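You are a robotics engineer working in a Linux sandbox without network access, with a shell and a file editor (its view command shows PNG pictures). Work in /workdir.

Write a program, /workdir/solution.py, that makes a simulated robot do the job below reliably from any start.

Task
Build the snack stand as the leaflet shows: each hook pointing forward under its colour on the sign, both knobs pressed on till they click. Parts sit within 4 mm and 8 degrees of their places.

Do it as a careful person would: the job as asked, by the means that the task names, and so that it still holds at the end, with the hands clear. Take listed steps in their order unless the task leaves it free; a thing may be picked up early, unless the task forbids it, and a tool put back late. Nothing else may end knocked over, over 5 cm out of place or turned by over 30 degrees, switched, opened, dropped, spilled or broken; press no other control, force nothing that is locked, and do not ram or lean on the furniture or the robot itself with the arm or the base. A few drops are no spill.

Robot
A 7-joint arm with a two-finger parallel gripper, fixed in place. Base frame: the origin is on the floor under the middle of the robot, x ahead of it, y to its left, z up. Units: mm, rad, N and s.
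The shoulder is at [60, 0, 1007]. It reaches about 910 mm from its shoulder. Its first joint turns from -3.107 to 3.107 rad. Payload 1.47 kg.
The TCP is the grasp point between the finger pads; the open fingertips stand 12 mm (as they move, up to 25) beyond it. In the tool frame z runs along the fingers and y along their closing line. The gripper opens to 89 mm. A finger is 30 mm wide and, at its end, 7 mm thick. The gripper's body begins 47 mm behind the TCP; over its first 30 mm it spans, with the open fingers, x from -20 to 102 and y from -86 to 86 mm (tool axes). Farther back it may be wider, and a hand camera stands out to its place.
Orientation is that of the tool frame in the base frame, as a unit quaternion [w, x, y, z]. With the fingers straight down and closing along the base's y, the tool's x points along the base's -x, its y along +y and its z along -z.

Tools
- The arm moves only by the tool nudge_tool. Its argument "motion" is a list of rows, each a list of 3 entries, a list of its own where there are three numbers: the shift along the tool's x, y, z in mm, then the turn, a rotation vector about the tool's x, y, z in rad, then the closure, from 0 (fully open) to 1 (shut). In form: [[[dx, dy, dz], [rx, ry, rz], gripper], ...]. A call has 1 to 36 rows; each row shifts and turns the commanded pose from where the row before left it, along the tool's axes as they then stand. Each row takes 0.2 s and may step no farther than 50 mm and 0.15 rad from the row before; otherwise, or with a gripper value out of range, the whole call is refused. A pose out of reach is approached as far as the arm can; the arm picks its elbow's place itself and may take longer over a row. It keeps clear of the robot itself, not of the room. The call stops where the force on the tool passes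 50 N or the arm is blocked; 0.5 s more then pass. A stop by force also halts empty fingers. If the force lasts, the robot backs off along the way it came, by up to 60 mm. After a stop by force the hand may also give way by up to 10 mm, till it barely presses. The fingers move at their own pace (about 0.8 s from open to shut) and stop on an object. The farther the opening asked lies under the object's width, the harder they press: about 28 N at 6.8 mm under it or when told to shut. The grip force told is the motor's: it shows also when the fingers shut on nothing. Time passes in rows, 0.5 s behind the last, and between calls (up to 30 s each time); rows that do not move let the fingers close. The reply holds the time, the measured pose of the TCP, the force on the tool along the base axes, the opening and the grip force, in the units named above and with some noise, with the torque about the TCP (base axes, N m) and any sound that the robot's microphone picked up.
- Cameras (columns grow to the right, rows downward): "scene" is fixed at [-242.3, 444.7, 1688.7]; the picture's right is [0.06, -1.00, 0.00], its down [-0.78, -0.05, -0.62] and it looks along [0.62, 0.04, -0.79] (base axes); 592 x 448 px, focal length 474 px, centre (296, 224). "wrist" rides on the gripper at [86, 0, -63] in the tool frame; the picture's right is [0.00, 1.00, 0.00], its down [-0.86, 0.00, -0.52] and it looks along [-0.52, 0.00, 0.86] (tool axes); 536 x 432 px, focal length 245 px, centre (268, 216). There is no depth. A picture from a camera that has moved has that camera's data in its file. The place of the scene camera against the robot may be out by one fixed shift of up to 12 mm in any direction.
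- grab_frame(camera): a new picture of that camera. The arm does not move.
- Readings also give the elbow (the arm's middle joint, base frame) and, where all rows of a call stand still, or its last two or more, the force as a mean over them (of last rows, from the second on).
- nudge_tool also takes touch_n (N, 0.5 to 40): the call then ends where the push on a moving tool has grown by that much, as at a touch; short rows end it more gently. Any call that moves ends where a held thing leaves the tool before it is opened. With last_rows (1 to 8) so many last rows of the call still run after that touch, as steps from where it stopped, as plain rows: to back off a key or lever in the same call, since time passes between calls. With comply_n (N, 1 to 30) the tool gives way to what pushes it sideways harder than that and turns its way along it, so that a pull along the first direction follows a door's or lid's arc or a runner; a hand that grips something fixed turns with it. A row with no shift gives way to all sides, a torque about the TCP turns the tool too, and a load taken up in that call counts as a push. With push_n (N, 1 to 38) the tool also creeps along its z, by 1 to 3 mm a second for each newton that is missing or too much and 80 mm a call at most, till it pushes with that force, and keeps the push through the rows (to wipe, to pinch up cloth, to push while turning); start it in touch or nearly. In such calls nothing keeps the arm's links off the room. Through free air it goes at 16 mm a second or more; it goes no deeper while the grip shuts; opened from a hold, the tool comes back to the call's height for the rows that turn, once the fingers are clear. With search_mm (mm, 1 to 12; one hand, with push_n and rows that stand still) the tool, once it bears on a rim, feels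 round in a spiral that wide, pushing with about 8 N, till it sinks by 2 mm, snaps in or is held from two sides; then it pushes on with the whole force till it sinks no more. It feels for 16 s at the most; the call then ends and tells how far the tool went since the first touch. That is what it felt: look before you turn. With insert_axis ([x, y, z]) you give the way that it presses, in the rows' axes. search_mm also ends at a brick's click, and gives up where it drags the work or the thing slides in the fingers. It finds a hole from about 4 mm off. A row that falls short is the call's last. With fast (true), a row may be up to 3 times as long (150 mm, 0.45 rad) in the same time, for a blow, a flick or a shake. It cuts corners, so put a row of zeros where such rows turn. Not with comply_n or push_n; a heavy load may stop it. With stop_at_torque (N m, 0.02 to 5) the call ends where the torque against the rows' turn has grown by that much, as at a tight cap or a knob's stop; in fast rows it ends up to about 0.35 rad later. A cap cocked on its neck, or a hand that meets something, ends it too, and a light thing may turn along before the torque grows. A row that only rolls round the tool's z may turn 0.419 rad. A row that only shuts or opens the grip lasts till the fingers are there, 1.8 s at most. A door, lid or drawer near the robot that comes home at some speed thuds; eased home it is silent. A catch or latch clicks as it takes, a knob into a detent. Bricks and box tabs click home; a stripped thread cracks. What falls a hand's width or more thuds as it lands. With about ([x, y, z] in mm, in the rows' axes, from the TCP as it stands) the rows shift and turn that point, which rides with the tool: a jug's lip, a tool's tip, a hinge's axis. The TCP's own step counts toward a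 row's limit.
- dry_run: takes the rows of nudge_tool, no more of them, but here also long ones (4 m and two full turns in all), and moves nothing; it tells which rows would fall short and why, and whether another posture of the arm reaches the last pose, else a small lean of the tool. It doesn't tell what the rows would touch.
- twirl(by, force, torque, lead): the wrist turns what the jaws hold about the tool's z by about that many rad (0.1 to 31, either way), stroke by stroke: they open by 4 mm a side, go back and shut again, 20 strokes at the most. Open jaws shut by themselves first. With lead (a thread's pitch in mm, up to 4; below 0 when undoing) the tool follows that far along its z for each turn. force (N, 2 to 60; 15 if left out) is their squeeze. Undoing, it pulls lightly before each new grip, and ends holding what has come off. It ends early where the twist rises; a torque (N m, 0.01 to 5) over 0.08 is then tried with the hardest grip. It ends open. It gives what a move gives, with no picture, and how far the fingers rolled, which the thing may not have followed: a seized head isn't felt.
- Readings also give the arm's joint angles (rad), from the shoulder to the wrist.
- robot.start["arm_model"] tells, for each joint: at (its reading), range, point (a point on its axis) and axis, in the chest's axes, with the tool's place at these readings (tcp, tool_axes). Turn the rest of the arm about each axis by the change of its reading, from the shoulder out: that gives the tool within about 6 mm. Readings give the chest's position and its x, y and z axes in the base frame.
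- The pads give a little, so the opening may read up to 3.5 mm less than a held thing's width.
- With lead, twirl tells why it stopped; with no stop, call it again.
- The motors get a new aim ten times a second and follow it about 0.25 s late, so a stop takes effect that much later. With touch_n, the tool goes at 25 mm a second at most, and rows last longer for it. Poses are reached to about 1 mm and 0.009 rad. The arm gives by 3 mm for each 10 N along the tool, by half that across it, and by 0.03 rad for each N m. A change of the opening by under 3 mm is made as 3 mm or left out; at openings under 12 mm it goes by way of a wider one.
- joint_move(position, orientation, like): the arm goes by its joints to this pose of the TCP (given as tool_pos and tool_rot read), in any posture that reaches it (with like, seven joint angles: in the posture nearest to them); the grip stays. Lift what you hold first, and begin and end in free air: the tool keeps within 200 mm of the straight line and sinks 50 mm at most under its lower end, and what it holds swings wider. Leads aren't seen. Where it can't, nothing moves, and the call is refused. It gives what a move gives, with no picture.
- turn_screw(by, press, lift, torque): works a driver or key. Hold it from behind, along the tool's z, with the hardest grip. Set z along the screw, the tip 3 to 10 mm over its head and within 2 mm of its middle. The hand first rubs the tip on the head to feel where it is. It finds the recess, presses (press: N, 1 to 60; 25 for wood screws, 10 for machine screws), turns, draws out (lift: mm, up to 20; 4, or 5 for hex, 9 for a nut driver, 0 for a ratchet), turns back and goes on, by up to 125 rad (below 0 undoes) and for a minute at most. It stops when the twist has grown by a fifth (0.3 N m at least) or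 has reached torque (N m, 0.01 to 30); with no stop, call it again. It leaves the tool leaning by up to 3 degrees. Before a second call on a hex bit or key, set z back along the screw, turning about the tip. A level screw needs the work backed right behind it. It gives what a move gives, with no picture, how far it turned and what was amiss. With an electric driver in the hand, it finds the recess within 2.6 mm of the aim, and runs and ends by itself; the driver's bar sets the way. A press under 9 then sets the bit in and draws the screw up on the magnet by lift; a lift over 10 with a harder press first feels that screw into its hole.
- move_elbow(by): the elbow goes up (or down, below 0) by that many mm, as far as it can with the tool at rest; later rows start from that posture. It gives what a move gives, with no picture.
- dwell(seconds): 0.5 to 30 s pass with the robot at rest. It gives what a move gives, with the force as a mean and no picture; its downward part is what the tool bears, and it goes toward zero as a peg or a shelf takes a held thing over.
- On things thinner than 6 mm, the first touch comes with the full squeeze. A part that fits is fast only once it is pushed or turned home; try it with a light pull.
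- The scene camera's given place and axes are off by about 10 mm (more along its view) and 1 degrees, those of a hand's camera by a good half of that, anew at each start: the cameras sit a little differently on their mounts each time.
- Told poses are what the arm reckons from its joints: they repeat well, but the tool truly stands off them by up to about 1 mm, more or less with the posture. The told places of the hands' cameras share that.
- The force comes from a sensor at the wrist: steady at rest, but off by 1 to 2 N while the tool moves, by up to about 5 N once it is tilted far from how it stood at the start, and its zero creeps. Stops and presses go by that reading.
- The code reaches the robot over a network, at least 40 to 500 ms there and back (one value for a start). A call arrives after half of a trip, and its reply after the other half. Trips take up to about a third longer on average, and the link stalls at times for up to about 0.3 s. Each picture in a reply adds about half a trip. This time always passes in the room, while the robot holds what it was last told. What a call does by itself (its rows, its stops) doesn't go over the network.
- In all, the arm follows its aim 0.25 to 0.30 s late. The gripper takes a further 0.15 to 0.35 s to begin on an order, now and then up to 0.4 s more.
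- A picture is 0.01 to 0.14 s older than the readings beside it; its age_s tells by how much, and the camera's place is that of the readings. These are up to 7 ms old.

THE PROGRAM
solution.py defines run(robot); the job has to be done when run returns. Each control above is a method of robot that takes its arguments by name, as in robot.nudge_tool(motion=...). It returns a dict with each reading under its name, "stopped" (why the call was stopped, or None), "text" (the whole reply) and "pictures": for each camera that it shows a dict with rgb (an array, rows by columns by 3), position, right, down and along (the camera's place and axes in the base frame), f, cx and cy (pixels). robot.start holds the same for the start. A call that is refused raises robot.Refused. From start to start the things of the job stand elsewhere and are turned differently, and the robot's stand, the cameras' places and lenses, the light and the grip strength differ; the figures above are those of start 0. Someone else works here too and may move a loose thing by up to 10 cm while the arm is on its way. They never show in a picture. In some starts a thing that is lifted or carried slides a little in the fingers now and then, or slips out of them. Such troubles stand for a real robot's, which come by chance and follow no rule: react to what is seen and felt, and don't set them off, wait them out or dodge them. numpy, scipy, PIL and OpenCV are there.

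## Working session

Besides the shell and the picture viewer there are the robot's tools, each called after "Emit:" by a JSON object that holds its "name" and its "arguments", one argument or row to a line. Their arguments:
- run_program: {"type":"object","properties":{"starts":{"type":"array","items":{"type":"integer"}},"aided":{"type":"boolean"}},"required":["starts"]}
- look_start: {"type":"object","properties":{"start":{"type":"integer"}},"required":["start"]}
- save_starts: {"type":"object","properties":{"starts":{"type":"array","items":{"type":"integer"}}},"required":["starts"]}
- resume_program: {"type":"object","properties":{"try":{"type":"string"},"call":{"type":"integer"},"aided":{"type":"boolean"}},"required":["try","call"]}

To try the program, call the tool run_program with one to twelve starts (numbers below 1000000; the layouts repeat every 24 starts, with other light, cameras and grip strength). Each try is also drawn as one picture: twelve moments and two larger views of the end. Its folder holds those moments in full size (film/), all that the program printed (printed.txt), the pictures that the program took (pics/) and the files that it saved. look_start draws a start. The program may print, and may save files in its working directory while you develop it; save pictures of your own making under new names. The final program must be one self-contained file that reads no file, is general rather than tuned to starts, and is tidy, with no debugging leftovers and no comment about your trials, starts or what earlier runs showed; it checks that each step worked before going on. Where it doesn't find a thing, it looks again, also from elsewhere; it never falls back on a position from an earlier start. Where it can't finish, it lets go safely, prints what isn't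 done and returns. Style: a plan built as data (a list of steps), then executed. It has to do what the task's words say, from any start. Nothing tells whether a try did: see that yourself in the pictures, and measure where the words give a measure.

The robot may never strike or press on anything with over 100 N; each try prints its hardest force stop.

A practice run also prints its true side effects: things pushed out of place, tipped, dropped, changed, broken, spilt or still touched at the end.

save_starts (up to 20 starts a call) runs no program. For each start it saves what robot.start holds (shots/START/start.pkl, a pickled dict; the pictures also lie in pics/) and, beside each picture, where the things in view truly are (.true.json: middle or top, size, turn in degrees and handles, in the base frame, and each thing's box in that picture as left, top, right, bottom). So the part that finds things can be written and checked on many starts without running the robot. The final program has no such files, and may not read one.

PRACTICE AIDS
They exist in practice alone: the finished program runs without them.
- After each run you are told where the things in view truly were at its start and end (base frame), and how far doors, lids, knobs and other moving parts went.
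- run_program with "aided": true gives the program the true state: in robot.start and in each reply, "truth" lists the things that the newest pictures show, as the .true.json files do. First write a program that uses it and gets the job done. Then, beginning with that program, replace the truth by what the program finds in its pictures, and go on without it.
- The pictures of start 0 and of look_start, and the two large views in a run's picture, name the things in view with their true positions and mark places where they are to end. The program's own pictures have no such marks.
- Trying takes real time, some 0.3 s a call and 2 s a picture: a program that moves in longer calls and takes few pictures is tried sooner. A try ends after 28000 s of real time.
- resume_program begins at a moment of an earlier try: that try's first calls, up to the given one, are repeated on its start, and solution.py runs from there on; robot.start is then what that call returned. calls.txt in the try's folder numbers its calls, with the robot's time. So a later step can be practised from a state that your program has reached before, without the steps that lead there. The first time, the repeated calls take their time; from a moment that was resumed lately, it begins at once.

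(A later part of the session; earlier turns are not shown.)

```bash
cd /workdir/dev; cat p5_plan.py p6_arm.py
```

```text
# ---------------------------------------------------------------- the arm's reach

SHOULDER = np.array([60.0, 0.0, 1007.0])
UPPER_ARM, FOREARM, FOREARM_KINK, WRIST_OFFSET, HAND_LENGTH = 297.6, 351.1, 0.2225, 76.0, 246.8
FOREARM_HULL = Shape([Turned((0, 0, 0), [(-260, 60), (50, 60)])]).hull


def forearm_of(tools):
    """The forearm's frames with the elbow up: at the wrist, z along the forearm, x its upper side."""
    z = tools[..., :3, 2]
    hub = tools[..., :3, 3] - HAND_LENGTH * z - SHOULDER
    wrist = hub
    for _ in range(4):
        span, out = norm(wrist), unit(wrist * [1, 1, 0])
        cos = (span ** 2 + FOREARM ** 2 - UPPER_ARM ** 2) / (2 * span * FOREARM)
        pitch = (np.arcsin(wrist[..., 2] / span) - np.arccos(np.clip(cos, -1, 1)) - FOREARM_KINK)[..., None]
        along, top = np.cos(pitch) * out + np.sin(pitch) * UP, np.cos(pitch) * UP - np.sin(pitch) * out
        way = np.where(dot(z, top) > 0, -1, 1)[..., None]
        wrist = hub - WRIST_OFFSET * unit(way * (along - dot(along, z)[..., None] * z) + 0.02 * top)
    frames = np.array(tools)
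    frames[..., :3, :] = np.stack([top, np.cross(along, top), along, wrist + SHOULDER], -1)
    return frames


def strain(tools):
    """How awkward poses of the tool are for the arm: 0 is easy, inf is out of the question."""
    forearm = forearm_of(tools)
    span = norm(forearm[..., :3, 3] - SHOULDER)
    up, aside, along = np.moveaxis((tools[..., None, :3, 2] @ forearm[..., :3, :3])[..., 0, :], -1, 0)
    twist = np.arctan2(np.abs(aside), np.abs(up) + 0.1)
    bend = np.copysign(np.arccos(np.clip(along, -1, 1)), -up)
    roll = np.arccos(np.clip(dot((tools - forearm)[..., :3, 3], tools[..., :3, 0]) / WRIST_OFFSET, -1, 1))
    raised = np.where(twist < 1, -bend, 0)
    cost = sum(np.maximum(excess, 0) ** 2 for excess in (
        (span - 590) / 50, (300 - span) / 130, twist / 1.2, (0.5 - np.abs(bend)) / 0.7, (raised - 0.8) / 0.7,
        (roll - 1.5) / 1.4))
    return np.where((span < 644) & (span > 150) & (raised < 1.55) & (roll < 3), cost, np.inf)


def tilt_of(tools):
    return np.arccos(np.clip(-tools[..., 2, 2], -1, 1))


class World:
    """What the arm has to keep clear of. The slabs count as a little lower: fingers may come close to them."""

    def __init__(self, board, bodies):
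        self.board = board
        self.things = sum((body.hull for body in bodies), FIXTURES.hull.at(board))
        self.hull = self.things + SLABS.hull.at(shifted(board, -2 * UP))

    def room(self, hull, tools, far=20.0):
        """The gap that a hull in the tool frame and the forearm keep, at each of the poses."""
        return np.minimum(hull.gaps(tools, self.hull, far), FOREARM_HULL.gaps(forearm_of(tools), self.hull, far))

    def heights(self, poses, points):
        """How high points that are carried to each of the poses stand over the ground."""
        poses = inverse(self.board) @ poses
        local = points @ poses[..., :3, :3].swapaxes(-1, -2) + poses[..., None, :3, 3]
        return local[..., 2] - ground(local)

    def clear_height(self, shape, pose, room=4.0):
        """How far a part has to rise from a pose to be clear of all else."""
        heights = np.arange(0.0, 160, 2)
        gaps = shape.hull.gaps(np.array([shifted(pose, h * UP) for h in heights]), self.hull)
        return heights[np.argmax(np.r_[gaps[:-1], room] >= room)]


# ---------------------------------------------------------------- grips

APPROACH, STANDOFF, JAW_ROOM, HAND_ROOM = 45, 10, 12, 3.0
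PAD_SPOTS = [((aside, 0, depth), cost + abs(aside) / 25) for aside in (0, -7, 7)
             for depth, cost in ((17, 0), (12, 0.1), (9, 0.3), (6, 0.9))]


@dataclass(eq=False)
class Pinch:
    """A spot of a part that the pads may close on, and the side that the camera had best be on."""
    point: tuple
    across: np.ndarray
    width: float
    cost: float = 0.0
    camera: tuple = (0, 0, 0)
    angles: int = 24

    def hull(self, room=JAW_ROOM, back=0):
        return hand_hull(self.width, self.width + room, back)

    def grips(self, shape):
        """Poses of the tool in the part's frame, and their costs."""
        hub = frame(self.point, turn(swing(Y, self.across)))
        ways = np.array([hub @ spin(flip) @ spin(angle, Y) for flip in around(2)
                         for angle in around(self.angles)])
        spots = np.array([frame(spot - finger_reach(self.width) * UP) for spot, _ in PAD_SPOTS])
        grips = (ways[:, None] @ spots).reshape(-1, 4, 4)
        costs = self.cost + np.tile([cost for _, cost in PAD_SPOTS], len(ways)) - grips[:, :3, 0] @ self.camera
        clear = hand_hull(self.width + 6, self.width + JAW_ROOM, APPROACH).gaps(grips, shape.hull) > 2
        return grips[clear], costs[clear]


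@dataclass(eq=False)
class Kind:
    """A kind of part. Ups point up as it lies; twins are the turns that leave it the same."""
    name: str
    shape: Shape
    weight: float
    balance: tuple
    pinches: list
    ups: list
    twins: np.ndarray = field(default_factory=lambda: frame()[None])

    @cached_property
    def grips(self):
        return [(pinch, *pinch.grips(self.shape)) for pinch in self.pinches]

    @cached_property
    def rests(self):
        """How it may lie on a level at height 0, with its middle over the origin."""
        poses = [frame(axes=turn(swing(unit(up), UP))) for up in self.ups]
        return [shifted(pose, -np.r_[apply(pose, self.shape.middle)[:2], apply(pose, self.shape.corners)[:, 2].min()])
                for pose in poses]


ROUND = np.array([spin(angle) for angle in around(48)])
END_FOR_END = np.array([spin(a) @ over for a in around(2)
                        for over in (frame(), frame(RAIL_HEIGHT * UP) @ spin(math.pi, X))])


def bar_pinches(*sections):
    """Pinches along a bar, for each (height, way across, width, cost); the camera is best over the nearer end."""
    return [Pinch((x, 0, z), across, width, cost + abs(abs(x) - 39) / 60, X * np.sign(x) * 0.25)
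            for x in (-39, 39, 0, -70, 70, -98, 98) for z, across, width, cost in sections]


POSTS = Kind("post", POST, 1.2, (0, 0, 100),
             [Pinch((0, 0, 228), Y, 8), Pinch((0, 0, 135), Y, 15.6, 0.3), Pinch((0, 0, 100), Y, 15.6, 0.4)],
             [X], ROUND)
RAILS = Kind("rail", RAIL, 1.5, (0, 0, 11),
             bar_pinches((6, Y, 8.4, 0), (16, Y, 8.4, 0), (11, UP, RAIL_HEIGHT, 0.5)), [UP, Y], END_FOR_END)
HOOKS = Kind("hook", HOOK, 0.3, (0, -6, -13),
             [Pinch((x, 0, -4), Y, 19.2, abs(x) / 10) for x in (0, -5, 5)] + [Pinch((0, 0, -8), X, 21.6, 0.5)],
             [X, -X, -Y, (0, 0.08, 1), (0, 0.1, -1)])
SIGNS = Kind("sign", SIGN, 0.7, (0, 0, 42),
             bar_pinches((50, Y, 4.8, 0), (35, Y, 4.8, 0.2), (45, UP, 49, 0.5)), [UP, -Y, Y])
KNOBS = Kind("knob", KNOB, 0.1, (0, 0, 17), [Pinch((0, 0, 18), Y, 22.6, angles=48)], [X, UP, -UP, (1, 0, -1)], ROUND)


def handling(kind, pinch, grips, places, world, rise):
    """The tool's poses and their costs, for each grip on the part at each place and up from there."""
    tools = places @ grips[:, None]
    lever = places[:, :3, :3] @ np.subtract(kind.balance, pinch.point)
    torque = kind.weight * dot(np.cross(lever, UP), tools[..., :3, 1])
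    tips = np.array([(x, y * (pinch.width / 2 + 13), finger_reach(pinch.width)) for x in (-15, 15) for y in (-1, 1)])
    left = (tilt_of(tools) < 1.7) & (world.heights(tools, tips).min(-1) > 0.5)
    costs = np.where(left, 0.4 * tilt_of(tools) ** 2 + (torque / 110) ** 2, np.inf)
    costs[left] += np.maximum(strain(tools[left]), strain(shifted(tools[left], rise * UP)))
    costs[costs > np.sort(costs, 1)[:, :8].max(1, keepdims=True)] = np.inf
    gaps = np.full(costs.shape, np.inf)
    for height in np.linspace(0, rise, 2 + int(rise / 40)):
        left = np.isfinite(costs) & (gaps > HAND_ROOM)
        hand = pinch.hull(back=APPROACH * (height == 0))
        gaps[left] = np.minimum(gaps[left], world.room(hand, shifted(tools[left], height * UP), 12))
    return tools, np.where(gaps > HAND_ROOM, costs + (1 - np.minimum(gaps, 12) / 12) ** 2, np.inf)


@dataclass
class Transfer:
    """A way to take a part from where it is to a goal."""
    cost: float = np.inf
    pinch: Pinch = None
    grip: np.ndarray = None
    take: np.ndarray = None
    goal: np.ndarray = None


def cost_of(transfer):
    return transfer.cost


def best_transfer(kind, pose, goals, world):
    rises = [world.clear_height(kind.shape, at) + STANDOFF for at in (pose, goals[0])]
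    best = Transfer()
    for pinch, grips, costs in kind.grips:
        if costs.min(initial=np.inf) < best.cost:
            takes, taking = handling(kind, pinch, grips, pose @ kind.twins, world, rises[0])
            rows = np.nonzero(costs + taking.min(1) < best.cost)[0]
            putting = handling(kind, pinch, grips[rows], goals, world, rises[1])[1]
            for row, put in zip(rows, putting):
                total = costs[row] + taking[row].min() + put.min()
                if total < best.cost:
                    best = Transfer(total, pinch, grips[row], takes[row, taking[row].argmin()], goals[put.argmin()])
    return best


def halts(kind, rest, world):
    """Free places on the board where a part may be put down in a rest pose."""
    spots = itertools.product((-100, -55, -130), (0, 100, -100, -300, 300))
    poses = np.array([frame((x, y, 3)) @ spin(yaw) @ rest for y, x in spots for yaw in around(8)])
    flat = np.array([(ground(apply(pose, kind.shape.corners)) == 0).all() for pose in poses])
    poses = world.board @ poses[flat]
    gaps = kind.shape.hull.gaps(poses, world.things, 45)
    return poses[np.argsort(-gaps, kind="stable")[:min(8, (gaps > 15).sum())]]


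def best_detour(kind, pose, goals, world, later, extra=()):
    """A transfer to the halt from which the goals are easiest to reach in a later world; its cost is of both."""
    places = [*(place for rest in kind.rests for place in halts(kind, rest, world)), *extra]
    best = Transfer()
    for first in sorted((best_transfer(kind, pose, place[None], world) for place in places), key=cost_of):
        if first.cost < best.cost:
            first.cost += 1 + min(best_transfer(kind, first.goal, goals, later).cost, 30)
            best = min(best, first, key=cost_of)
    return best


# ---------------------------------------------------------------- routes and viewpoints

ROUTE_ROOM = 16.0


def lean_and_roll(tool):
    """The tool's swing from straight down, and its camera's bearing against that of the arm."""
    lean = swing(-UP, tool[:3, 2])
    heading = bearing_of(tool[:3, 3] - SHOULDER)
    return np.r_[lean, heading + wrap(bearing_of(turn(-lean) @ tool[:3, 0]) - heading)]


def between(start, end, stride):
    """Poses from start to end; the roll goes the way that keeps the last joint in its range."""
    first, last = lean_and_roll(start), lean_and_roll(end)
    if abs(wrap(last[3] - first[3])) < 0.3:
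        last[3] = first[3] + wrap(last[3] - first[3])
    way = end[:3, 3] - start[:3, 3]
    count = max(1, math.ceil(max(norm(way) / stride, norm(last - first) / 0.1)))
    shares = np.arange(1, count + 1)[:, None] / count
    angles = first + shares * (last - first)
    poses = np.tile(start, (count, 1, 1))
    poses[:, :3, :3] = turn(angles[:, :3]) @ turn(angles[:, 3:] * UP) @ FINGERS_DOWN
    return shifted(poses, shares * way)


def distance(a, b, lever=150):
    """How far apart poses are, with their turn counted at the end of a lever."""
    return norm(a[..., :3, 3] - b[..., :3, 3]) + lever * norm(rotvec(inverse(a) @ b))


def route(start, end, hull, world):
    """The corners of the shortest clear way, which may rise and go round by the front; or None."""
    ends = [(pose, world.room(hull, pose)[0] - 1) for pose in (start, end)]

    def clear(corners):
        poses = np.concatenate([between(a, b, 14) for a, b in zip(corners, corners[1:])])
        room = np.min([gap + 0.2 * np.maximum(distance(pose, poses) - 35, 0) for pose, gap in ends], 0)
        return np.isfinite(strain(poses)).all() and (world.room(hull, poses) > np.minimum(room, ROUTE_ROOM)).all()

    def ways_out(pose):
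        depth = apply(inverse(world.board), pose[:3, 3])[1]
        for rise, lane in itertools.product((0, 30, 70, 130, 210, 300), (depth, -10, -100)):
            raised = shifted(pose, rise * UP)
            corners = [pose, raised, shifted(raised, (lane - depth) * world.board[:3, 1])]
            if lane <= depth and (clear(corners) or rise + depth - lane == 0):
                yield corners, 1.2 * rise + depth - lane

    ways = []
    for (out, there), (back, again) in itertools.product(ways_out(start), ways_out(end)):
        a, b = out[2], back[2]
        length = there + again + norm(a[:3, 3] - b[:3, 3])
        ways.append((length, out, [a, b], back))
        if distance(frame(axes=a[:3, :3]), frame(axes=b[:3, :3])) > 30:
            ways += [(length + 60, out, [a, frame(p[:3, 3], q[:3, :3]), b], back) for p, q in ((a, b), (b, a))]
    for _, out, across, back in sorted(ways, key=lambda way: way[0]):
        if clear(across):
            corners = out + across + back[::-1]
            return [b for a, b in zip(corners, corners[1:]) if distance(a, b) > 0.01] or [end]
    return None


def viewpoints(camera, target, others, hull, world, nearest, earlier):
    """Poses of the tool that show a body well, and from other sides than the earlier eyes; best first."""
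    lens, heading = inverse(camera.tool) @ camera.pose, bearing_of(target.middle - SHOULDER)
    tools, costs = [], []
    for roll, tilt, high, far in itertools.product(np.linspace(-1.5, 1.5, 7), (0, 0.3, 0.6, 0.9), (0, 0.35),
                                                   (1, 1.35, 1.8)):
        axes = tool_axes(heading + roll, tilt)
        spot = apply(lens, nearest * far * unit([0, -high, 1]))
        tools.append(frame(target.middle - axes @ spot, axes))
        novelty = min([norm(swing(target.middle - eye, axes @ (spot - lens[:3, 3]))) for eye in earlier], default=0)
        costs.append(math.log(far) - min(novelty, 0.9))
    tools = np.array(tools)
    costs = np.where(world.room(hull, tools, 30) > 22, costs + 0.4 * strain(tools), np.inf)
    order = [k for k in np.argsort(costs)[:40] if np.isfinite(costs[k])]
    for k in order:
        there = camera.carried_to(tools[k])
        points = apply(target.pose, target.shape.outline(apply(inverse(target.pose), there.eye), 0.03)[0])
        costs[k] += 3 * (1 - there.shows(points, others).mean())
    return [tools[k] for k in sorted(order, key=lambda k: costs[k])]


# ---------------------------------------------------------------- the arm

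class Trouble(Exception):
    """A step did not go as it should."""


def pose_in(reply):
    w, x, y, z = reply["tool_rot"]
    return frame(reply["tool_pos"], Rotation.from_quat([x, y, z, w]).as_matrix())


def blend(a, b, share):
    step = inverse(a) @ b
    return a @ frame(share * step[:3, 3], turn(share * rotvec(step)))


class Arm:
    """The robot's controls in terms of poses. Aim is the commanded pose, as well as it is known."""

    def __init__(self, robot):
        self.robot, self.closure = robot, 0.0
        self.mount, self.lens, self.bias = Mount(), None, frame()
        self.note(robot.start)
        self.aim = self.pose

    def note(self, reply):
        self.reply, self.pose = reply, pose_in(reply) @ self.bias
        self.opening, self.force = reply["opening"], np.array(reply["ft_force"], float)

    def run_rows(self, poses, **options):
        """Tells whether the rows ran to their end; only a touch that was asked for may end them early."""
        steps = [inverse(a) @ b for a, b in zip([self.aim, *poses], poses)]
        rows = [[step[:3, 3].tolist(), rotvec(step).tolist(), self.closure] for step in steps]
        self.note(self.robot.nudge_tool(motion=rows, **options))
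        stopped = self.reply["stopped"] or ""
        short = "out of reach" in self.reply["text"] or (not stopped and distance(self.pose, poses[-1]) > 20)
        self.aim = self.pose if stopped or short else blend(poses[-1], self.pose, 0.5)
        if short or (stopped and "as much as was asked" not in stopped):
            raise Trouble(stopped or "the arm fell short")
        return not stopped

    def move(self, *goals, stride=30.0, **options):
        """Goes through the goals in straight lines, with a pause at each corner."""
        poses = [self.aim]
        for goal in goals:
            poses += [*between(poses[-1], goal, stride), goal]
        return all(self.run_rows(poses[i:-1][:36], **options) for i in range(1, len(poses) - 1, 36))

    def line_up(self, goal, points, tolerance=0.7):
        """Trims the tool's pose till the points (tool frame) stand over their places at the goal."""
        for _ in range(5):
            if norm((apply(self.pose, points) - apply(goal, points))[:, :2]).max() < tolerance:
                break
            self.move(goal, stride=8, touch_n=6)

    def swing_to(self, goal):
        """Goes by the joints to a pose, with the elbow up; tells whether it could."""
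        x, y, z, w = Rotation.from_matrix(goal[:3, :3]).as_quat()
        joints = [bearing_of(goal[:3, 3] - SHOULDER), -0.3, 0, 2, 0, 1.3, 0]
        try:
            self.note(self.robot.joint_move(position=goal[:3, 3].tolist(), orientation=[w, x, y, z], like=joints))
        except self.robot.Refused:
            return False
        self.aim = self.pose
        return not self.reply["stopped"]

    def set_opening(self, opening):
        closure = float(np.clip(1 - opening / FULL_OPENING, 0, 1))
        if closure != self.closure:
            self.closure = closure
            self.run_rows([self.aim])

    def look(self):
        """A wrist picture. Its told place is finer than the tool's, so the tool's pose follows it."""
        view = View(self.robot.grab_frame(camera="wrist")["pictures"]["wrist"], self.mount, self.pose, self.opening)
        if self.lens is not None:
            view.tool = view.told @ inverse(self.lens)
            change = inverse(self.pose) @ view.tool
            self.pose, self.aim, self.bias = view.tool, self.aim @ change, self.bias @ change
        return view
```

```bash
cd /workdir/dev; cat p7_job.py
```

```text
# ---------------------------------------------------------------- the job

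SEEN, CHANCE = 0.4, 0.25
TABLE_AREA = np.array([(-560, -230), (560, 230)])
SWEEP = [(-290, -40), (0, -60), (290, -40), (-170, 120), (170, 120)]
HOPS = [(0, 0), (0, 1.3), (0, -1.3), (1.5, 0), (-1.5, 0), (0, 2.6), (0, -2.6)]
PATCH = Shape([Block((-130, -90, 0), (130, 90, 1))])


class Part(Body):
    """A part of the kit. Its pose is None while it is lost; views are those it was last seen in."""

    def __init__(self, kind, kept=None):
        super().__init__(kind.shape, None)
        self.kind, self.kept, self.views, self.last_seen = kind, kept, [], None


@dataclass(eq=False)
class Seat:
    """A part's place in the stand. It goes on over the given points of other seats."""
    name: str
    part: Part
    spot: tuple
    over: list = field(default_factory=list)
    give: float = 0.0
    hue: float = None
    filled: bool = False


def hue_of(views, points, others):
    """The hue, as an angle, that the points show in the views; None where none shows them."""
    colours = np.vstack([sample(view.soft, view.project(points)[None])[0][view.shows(points, others)]
                         for view in views])
    if len(colours) < len(points) / 2:
        return None
    red, green, blue = (colours / (colours.sum(1, keepdims=True) + 20)).mean(0)
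    return math.atan2(math.sqrt(3) * (green - blue), 2 * red - green - blue)


def patch_of(xs, ys, zs):
    return np.array(list(itertools.product(xs, ys, zs)), float)


class Job:
    """What is known of the room, and the work done in it."""

    def __init__(self, robot, seats):
        self.robot, self.arm, self.seats = robot, Arm(robot), seats
        self.board = self.leaflet = self.camera = self.grasp = None
        self.overview = []

    # ------------------------------------------------------------ getting about

    @property
    def parts(self):
        return [seat.part for seat in self.seats]

    @property
    def held(self):
        return next((part for part in self.parts if part.held), None)

    def place(self, seat):
        return self.board.pose @ frame(seat.spot)

    def others(self, part=None):
        """The board, the leaflet and all other parts whose poses are known."""
        return [self.board, self.leaflet, *(p for p in self.parts if p.pose is not None and p is not part)]

    def world(self, part=None):
        return World(self.board.pose, [body for body in self.others(part)[1:] if not body.held])

    def hand(self):
        opening = round(self.arm.opening)
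        return hand_hull(opening, opening) + self.held.hull if self.held else hand_hull(opening, opening)

    def reach(self, goal):
        """Goes to a pose by a clear route, if there is one."""
        corners = route(self.arm.pose, goal, self.hand(), self.world())
        return corners is not None and self.arm.move(*corners)

    def go(self, goal):
        if not self.reach(goal):
            raise Trouble("no clear way for the arm")

    def home(self):
        return self.board.pose @ frame((0, -60, 360), tool_axes(math.pi / 2, 0.45))

    def go_home(self):
        """Goes high over the board, and takes the posture with the elbow up."""
        self.go(self.home())
        if self.arm.reply["elbow"][2] < SHOULDER[2] + 250:
            self.arm.swing_to(self.home())

    # ------------------------------------------------------------ looking

    def look(self):
        self.camera = self.arm.look()
        return self.camera

    def look_at(self, body, earlier=(), others=None):
        """A picture of a body from close by, and from another side than the earlier ones."""
        others = self.others(body) if others is None else others
        nearest = 140 + 0.8 * body.shape.radius
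        eyes = [view.eye for view in earlier]
        for tool in viewpoints(self.camera, body, others, self.hand(), self.world(), nearest, eyes)[:8]:
            if self.reach(tool):
                return self.look()
        raise Trouble("no way to a viewpoint")

    def look_down(self, spot, earlier):
        return self.look_at(Body(PATCH, self.board.pose @ frame((*spot, 6))), earlier, self.others()[1:])

    def find_board(self, views, heights, area):
        guesses = [guess for z in heights for guess in
                   scan(views, [], BOARD_PLAN, [frame()], frame(z * UP), area, 4, 3, lambda points: 0)]
        boards = [Body(BOARD, pose) for _, pose in sorted(guesses, key=lambda guess: -guess[0])[:8]]
        for board in boards:
            fit(views, [board], [Freedom(board, (15, 15, 20), (0.015, 0.015, 0.03))], reach=10)
        self.board = max(boards, key=lambda board: support(views, board)[0])
        self.board.pose = frame(self.board.pose[:3, 3]) @ spin(bearing_of(self.board.pose[:3, 0]))
        self.lay_out()

    def lay_out(self):
        """Takes the leaflet and the parts that have holders to be where the board has them."""
        self.leaflet = Body(LEAFLET, self.board.pose @ LEAFLET_AT)
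        for part in self.parts:
            part.pose = part.kept and self.board.pose @ frame(part.kept)

    def calibrate(self, views, reach):
        """Fits the board's pose and the wrist camera's mount together."""
        freedoms = [Freedom(self.arm.mount, [6] * 3, [0.008] * 3), Freedom(self.board, [6] * 3, (0, 0, 0.01))]
        fit(views, [self.board], freedoms, self.others(), reach)
        self.lay_out()

    def survey(self):
        """Finds the board, first in the scene picture and then from all sides with the wrist camera."""
        scene = View(self.robot.grab_frame(camera="scene")["pictures"]["scene"], Mount(), self.arm.pose, FULL_OPENING)
        self.find_board([scene], range(660, 861, 30), [(-300, -800), (850, 800)])
        self.arm.move(shifted(self.arm.pose, max(0, self.home()[2, 3] - self.arm.pose[2, 3]) * UP))
        self.arm.swing_to(self.home()) or self.arm.move(self.home())
        views, (*middle, height) = [self.look()], self.board.pose[:3, 3]
        self.find_board(views, height + np.arange(-40, 41, 20), np.add(middle, [[-90], [90]]))
        for spot in SWEEP + SWEEP[:3]:
            views.append(self.look_down(spot, views[1:]))
            self.calibrate(views, 16)
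        self.calibrate(views, 5)
        if support(views, self.board, self.others())[0] < SEEN:
            raise Trouble("the board is not found")
        lenses = [inverse(view.tool) @ view.told for view in views]
        self.arm.lens = reduce(lambda mean, k: blend(mean, lenses[k], 1 / (k + 1)), range(len(lenses)), lenses[0])
        for span in (16, 5):
            fit(views, [self.leaflet], [Freedom(self.leaflet, (span, 2, 2), (0.01, 0, 0.01))], self.others(), span)
        self.overview = views[1:]

    def refit(self, part, views, slack=2.5):
        """Fits a part that stands in the room; gives the share and the count of its edges that show."""
        size = np.ptp(part.shape.corners, axis=0)
        turns = np.minimum(0.12, 2 * slack / np.sqrt(dot(size, size) - size ** 2))
        fit(views, [part], [Freedom(part, [slack] * 3, turns, part.shape.middle)], self.others(part))
        return support(views, part, self.others(part))

    def guesses(self, part, views, area):
        return [pose for _, pose in scan(views, self.others(part), part.shape, part.kind.rests, self.board.pose,
                                         area, 1.5)]

    def identify(self, part):
        """Looks at where a part is thought to be; tells whether it is there or lies close by."""
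        views = []
        for _ in range(2):
            views.append(self.look_at(part, views))
        middle = apply(inverse(self.board.pose), part.middle)[:2]
        poses = [part.pose]
        if not part.views or self.refit(part, views)[0] < SEEN:
            poses += self.guesses(part, views, middle + [[-110], [110]])[:5]
            poses += [turned_about(pose, part.shape.middle, math.pi) for pose in poses]
        tries = []
        for part.pose in poses:
            share, count = self.refit(part, views)
            tries.append(((share - CHANCE) * count, share, part.pose))
        _, share, part.pose = max(tries, key=lambda t: t[0])
        part.views = views if share > SEEN else []
        return share > SEEN

    def locate(self, part):
        """Makes sure of a part's pose; where it is not as thought, searches the table."""
        self.arm.set_opening(FULL_OPENING)
        if part.pose is not None:
            part.last_seen = part.middle
            if self.identify(part):
                return
        for _ in range(3):
            part.pose, views, self.overview = None, self.overview, []
            if not views:
                for spot in SWEEP:
                    views.append(self.look_down(spot, views))
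            for part.pose in self.guesses(part, views, TABLE_AREA)[:3]:
                if self.identify(part):
                    self.overview = views
                    return
        part.pose = None
        raise Trouble(f"a {part.kind.name} is not found")

    def take_stock(self):
        """Finds the loose parts, and reads the colours of the sign's fields."""
        for part in self.parts:
            if part.kept:
                part.views = self.overview
        for part in self.parts:
            if part.pose is None:
                self.locate(part)
        self.overview = []
        sign = next(part for part in self.parts if part.kind is SIGNS)
        self.locate(sign)
        for seat in self.seats:
            if seat.part.kind is HOOKS:
                points = apply(sign.pose, patch_of(seat.spot[0] + np.linspace(-30, 30, 9), [-3], (27, 44, 61)))
                views = list(sign.views)
                while (hue := hue_of(views, points, [sign])) is None and len(views) < 6:
                    views.append(self.look_at(sign, views))
                if hue is None:
                    raise Trouble("the sign's colours do not show")
                seat.hue = hue

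    def seated(self, seat):
        """Whether a part, as last seen, sits in its seat."""
        part = seat.part
        if part.pose is None or part.held:
            return False
        off = inverse(self.place(seat)) @ part.pose @ part.kind.twins
        off[:, 2, 3] -= np.clip(off[:, 2, 3], 0, seat.give)
        return bool(((norm(off[:, :3, 3]) < 3.2) & (norm(rotvec(off)) < 0.14)).any())

    def check(self):
        """Looks the stand over; a part that is out of its seat has to be fitted again."""
        for seat in self.seats:
            if seat.filled:
                self.locate(seat.part)
                seat.filled = self.seated(seat)

    # ------------------------------------------------------------ handling

    def widest(self, pinch, tool, part):
        """An opening that leaves the fingers room, both to the part and to all else."""
        world, rooms = self.world(part), (JAW_ROOM + 16, JAW_ROOM + 8, JAW_ROOM)
        least = min(world.room(pinch.hull(back=APPROACH), tool)[0] - 0.5, 8)
        return pinch.width + next(r for r in rooms if world.room(pinch.hull(r, APPROACH), tool)[0] > least)

    def pick(self, part, transfer):
        """Takes a part, after a last look from right over it."""
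        back = frame(-APPROACH * UP)
        opening = self.widest(transfer.pinch, transfer.take, part)
        self.arm.set_opening(opening)
        self.go(transfer.take @ back)
        view, before = self.look(), part.pose
        self.refit(part, [*part.views, view])
        if support([view], part, self.others(part))[0] < SEEN - 0.1:
            raise Trouble(f"the {part.kind.name} is not where it was")
        point = transfer.take @ inverse(transfer.grip) @ frame(transfer.pinch.point)
        take = shifted(transfer.take, ((part.pose @ inverse(before) @ point)[:3, 3] - point[:3, 3]) * [1, 1, 0.5])
        self.arm.move(take @ back)
        if not self.arm.move(take, stride=4, touch_n=4) and distance(self.arm.pose, take) > 3:
            self.arm.move(take @ back)
            raise Trouble(f"the fingers met something on the way to the {part.kind.name}")
        self.arm.set_opening(0)
        if not -3.6 < self.arm.opening - transfer.pinch.width < 2:
            self.arm.set_opening(opening)
            self.arm.move(take @ back)
            raise Trouble(f"the fingers did not close on the {part.kind.name}")
        rise = self.world(part).clear_height(part.shape, part.pose) + STANDOFF
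        part.pose, part.held, part.views, self.grasp = inverse(transfer.grip), True, [], transfer
        if not self.arm.move(shifted(self.arm.aim, rise * UP), stride=5, touch_n=12):
            raise Trouble(f"the {part.kind.name} does not lift")

    def refit_held(self, part):
        """Looks how the part sits in the fingers; gives the picture, and how far the part was off."""
        view, tries = self.look(), []
        pivot = apply(inverse(part.pose), self.grasp.grip[:3, :3].T @ (self.grasp.pinch.point - self.grasp.grip[:3, 3]))
        stiff = min(0.04, 1 / part.shape.radius)
        for slack, handicap in ((1.5, 0), (7, 0.04)):
            trial = Body(part.shape, part.pose, True)
            freedom = Freedom(trial, (slack, 0.7, slack), (stiff, slack / 50, stiff), pivot, np.eye(3))
            fit([view], [trial], [freedom], self.others(part), round(4 * slack))
            share, count = support([view], trial, self.others(part))
            tries.append(((share - CHANCE - handicap) * count, trial.pose))
        before, part.pose = part.pose, max(tries, key=lambda t: t[0])[1]
        return view, distance(before, part.pose, part.shape.radius)

    def misplacement(self, over, view):
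        """How the points that a part goes on over stand off their places: a shift and a turn on the level."""
        if not over:
            return frame()
        wanted, found = [], []
        for seat, point in over:
            trial = Body(seat.part.shape, seat.part.pose)
            fit([view], [trial], [Freedom(trial, (1, 1, 0.3), (0, 0, 0.004))], self.others(seat.part), 5)
            wanted.append(apply(self.place(seat), point))
            found.append(apply(trial.pose, point))
        yaw = wrap(bearing_of(found[-1] - found[0]) - bearing_of(wanted[-1] - wanted[0]))
        return frame(np.mean(found, 0) * [1, 1, 0]) @ spin(yaw) @ frame(np.mean(wanted, 0) * [-1, -1, 0])

    def lower(self, part, goal, rise):
        """Lowers a part, slowly where it enters and where it lands, till it bears; gives the height left."""
        def height():
            return (self.arm.pose @ part.pose)[2, 3] - goal[2, 3]

        for end, stride in ((rise - 16, 1.6), (8, 5), (-5, 1.6)):
            way = height() - max(end, -5)
            if way > 0 and not self.arm.move(shifted(self.arm.aim, -way * UP), stride=stride, touch_n=4):
                break
        return height()

    def put(self, part, goal, over=(), give=0.0):
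        """Carries the held part over a goal, lines it up by sight, lowers it and lets go."""
        rise = self.world().clear_height(part.shape, goal)
        above = shifted(goal, (rise + STANDOFF) * UP)
        if self.reach(shifted(above, -50 * self.board.pose[:3, 1] * bool(rise > 10)) @ inverse(part.pose)):
            self.refit_held(part)
        for hop in HOPS:
            for _ in range(3):
                self.go(above @ inverse(part.pose))
                view, off = self.refit_held(part)
                if off < 3:
                    break
            target = shifted(self.misplacement(over, view) @ goal, self.board.pose[:3, :2] @ hop)
            tool = shifted(target, rise * UP) @ inverse(part.pose)
            self.arm.move(tool, stride=4, touch_n=4)
            entries = [apply(self.place(seat), point) for seat, point in over] or [target[:3, 3]]
            self.arm.line_up(tool, apply(part.pose @ inverse(target), np.array(entries) * [1, 1, 0] + target[2, 3] * UP))
            if self.lower(part, goal, rise) < give + 4:
                return self.let_go(part, goal)
            self.arm.move(shifted(self.arm.aim, (above[2, 3] - (self.arm.pose @ part.pose)[2, 3]) * UP), stride=8)
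        raise Trouble(f"the {part.kind.name} does not go in")

    def let_go(self, part, pose):
        self.arm.set_opening(self.widest(self.grasp.pinch, self.arm.pose, part))
        part.pose, part.held, part.views = pose, False, [self.camera]
        self.arm.move(self.arm.aim @ frame(-APPROACH * UP), stride=12)

    def set_aside(self, part, goals, later):
        """Puts a part down where the goals will be easy to reach from."""
        self.locate(part)
        detour = best_detour(part.kind, part.pose, goals, self.world(part), later)
        if detour.goal is None:
            raise Trouble(f"no grip on the {part.kind.name}")
        self.pick(part, detour)
        self.put(part, detour.goal)

    def make_room(self):
        """Brings forward any knob that could not be taken once the stand is up."""
        for seat in self.seats:
            part, goals = seat.part, self.place(seat) @ seat.part.kind.twins
            if part.kind is KNOBS:
                stand = [Body(s.part.shape, self.place(s)) for s in self.seats if s.part.kind is not KNOBS]
                later = World(self.board.pose, [self.leaflet, *stand])
                if best_transfer(KNOBS, part.pose, goals, later).goal is None:
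                    self.set_aside(part, goals, later)

    def free(self, part, goals):
        """Sets aside a loose part that bars the way to this one."""
        for seat in sorted(self.seats, key=lambda s: norm(s.part.middle - part.middle) if s.part.pose is not None else 1e9):
            other = seat.part
            if not seat.filled and other is not part and other.pose is not None:
                world = World(self.board.pose, [body for body in self.others(part)[1:] if body is not other])
                if best_detour(part.kind, part.pose, goals, world, world).goal is not None:
                    return self.set_aside(other, self.place(seat) @ other.kind.twins, self.world(other))
        raise Trouble(f"no grip on the {part.kind.name}")

    def matches(self, seat):
        """Whether a hook has its seat's colour; else it changes seats with the hook there."""
        part = seat.part
        if part.kind is not HOOKS:
            return True
        spots = patch_of((-11.2, 11.2), (-5, 0, 5), (-4, -8)), patch_of((-6, 0, 6), (-5, 0, 5), [0.4]), patch_of((-6, 0, 6), (-10, 10), (-6, -12))
        hue = hue_of(part.views, apply(part.pose, np.vstack(spots)), self.others())
        best = min((s for s in self.seats if s.hue is not None and not s.filled), key=lambda s: abs(wrap(s.hue - hue)))
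        seat.part, best.part = best.part, part
        return best is seat

    def install(self, seat):
        """Brings a part to its seat, by way of another grip where one grip cannot do it."""
        for _ in range(8):
            part = seat.part
            self.locate(part)
            if not self.matches(seat):
                continue
            if self.seated(seat):
                seat.filled = True
                return
            world, goals = self.world(part), self.place(seat) @ part.kind.twins
            transfer = best_transfer(part.kind, part.pose, goals, world)
            if transfer.cost > 7:
                reverse = self.place(seat) @ spin(math.pi)
                transfer = min(transfer, best_detour(part.kind, part.pose, goals, world, world, [reverse]), key=cost_of)
            if transfer.goal is None:
                self.free(part, goals)
                continue
            self.pick(part, transfer)
            if norm(transfer.goal[:2, 3] - goals[0, :2, 3]) < 1:
                self.put(part, transfer.goal, seat.over, seat.give)
                part.pose = self.place(seat) if transfer.cost <= 7 else part.pose
            else:
                self.put(part, transfer.goal)
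        raise Trouble(f"the {seat.name} does not stay in its place")

    def press(self, seat):
        """Presses a knob straight down with the shut fingers, harder and harder, till it clicks."""
        head, world = apply(seat.part.pose, KNOB_LENGTH * UP), self.world(seat.part)
        heading = bearing_of(head - SHOULDER)
        tools = np.array([frame(head, tool_axes(heading + roll, tilt)) @ frame((13 * (tilt > 0), 0, -finger_reach(0)))
                          for tilt in (0, 0.25, 0.5) for roll in (0, -0.5, 0.5)])
        costs = strain(shifted(tools, 20 * UP)) + tilt_of(tools)
        tool = tools[np.argmin(np.where(world.room(hand_hull(0, 0), tools) > 10, costs, np.inf))]
        self.arm.set_opening(0)
        self.go(shifted(tool, 20 * UP))
        self.arm.line_up(shifted(tool, 20 * UP), [np.zeros(3)])
        self.arm.move(shifted(tool, 5 * UP), stride=5, touch_n=4)
        clicked = False
        for force in (15, 28, 40):
            self.arm.move(shifted(self.arm.aim, -25 * UP), stride=0.8, touch_n=min(max(force - self.arm.force[2], 2), 40))
            if clicked := "click" in self.arm.reply["text"]:
                break
        self.arm.move(shifted(tool, 25 * UP), stride=8)
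        if not clicked:
            raise Trouble(f"the {seat.name} did not click")

    def recover(self):
        """After trouble: notes a part that was lost, and puts down one that is still held."""
        part = self.held
        if part and self.arm.opening < self.grasp.pinch.width - 3.6:
            part.pose, part.held, part.views = None, False, []
        elif part:
            world = self.world()
            places = np.concatenate([halts(part.kind, rest, world) for rest in part.kind.rests])
            costs = handling(part.kind, self.grasp.pinch, inverse(part.pose)[None], places, world, 20)[1][0]
            self.put(part, places[costs.argmin()])
        self.overview = []
        self.go_home()


# ---------------------------------------------------------------- the plan

@dataclass(eq=False)
class Step:
    what: str
    act: Callable
    seat: Seat = None


def make_seats():
    """The stand's seats in the leaflet's order."""
    tip, names = (0, 0, POST_LENGTH), ("left", "right")
    posts = [Seat(f"{name} post", Part(POSTS, kept), (x, STAND_Y, POST_SEAT))
             for name, kept, x in zip(names, POSTS_KEPT, SIDES)]
    tips = [(post, tip) for post in posts]
    rail = Seat("rail", Part(RAILS), (0, STAND_Y, RAIL_SEAT), tips)
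    hooks = [Seat(f"{name} hook", Part(HOOKS, kept), (x, STAND_Y, HOOK_SEAT), [(rail, (x, 0, RAIL_HEIGHT))])
             for name, kept, x in zip(("left", "middle", "right"), HOOKS_KEPT, FIELDS)]
    sign = Seat("sign", Part(SIGNS, SIGN_KEPT), (0, STAND_Y, SIGN_SEAT), tips)
    knobs = [Seat(f"{name} knob", Part(KNOBS), (x, STAND_Y, KNOB_SEAT), [over], give=3)
             for name, x, over in zip(names, SIDES, tips)]
    return [*posts, rail, *hooks, sign, *knobs]


def make_plan(seats):
    plan = [Step("find the board", Job.survey), Step("find the parts", Job.take_stock),
            Step("bring hidden knobs forward", Job.make_room)]
    for seat in seats:
        plan.append(Step(f"fit the {seat.name}", Job.install, seat))
        if seat.part.kind is KNOBS:
            plan.append(Step(f"press the {seat.name} on", Job.press, seat))
    return plan + [Step("check the stand", Job.check)]


def execute(job, plan, patience=10):
    """Does the first step that is not done, till none is left; gives the steps that stay undone."""
    done = []
    while (todo := [step for step in plan if step not in done]) and patience:
        step = todo[0]
        try:
            step.act(job, *[step.seat] * bool(step.seat))
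            done.append(step)
            job.go_home()
        except Trouble as trouble:
            print(f"{step.what}: {trouble}")
            patience -= 1
            job.recover()
        done = [step for step in done if not step.seat or step.seat.filled]
    return todo


def run(robot):
    seats = make_seats()
    undone = execute(Job(robot, seats), make_plan(seats))
    print("not done: " + ", ".join(step.what for step in undone) if undone else "the stand is built")
```

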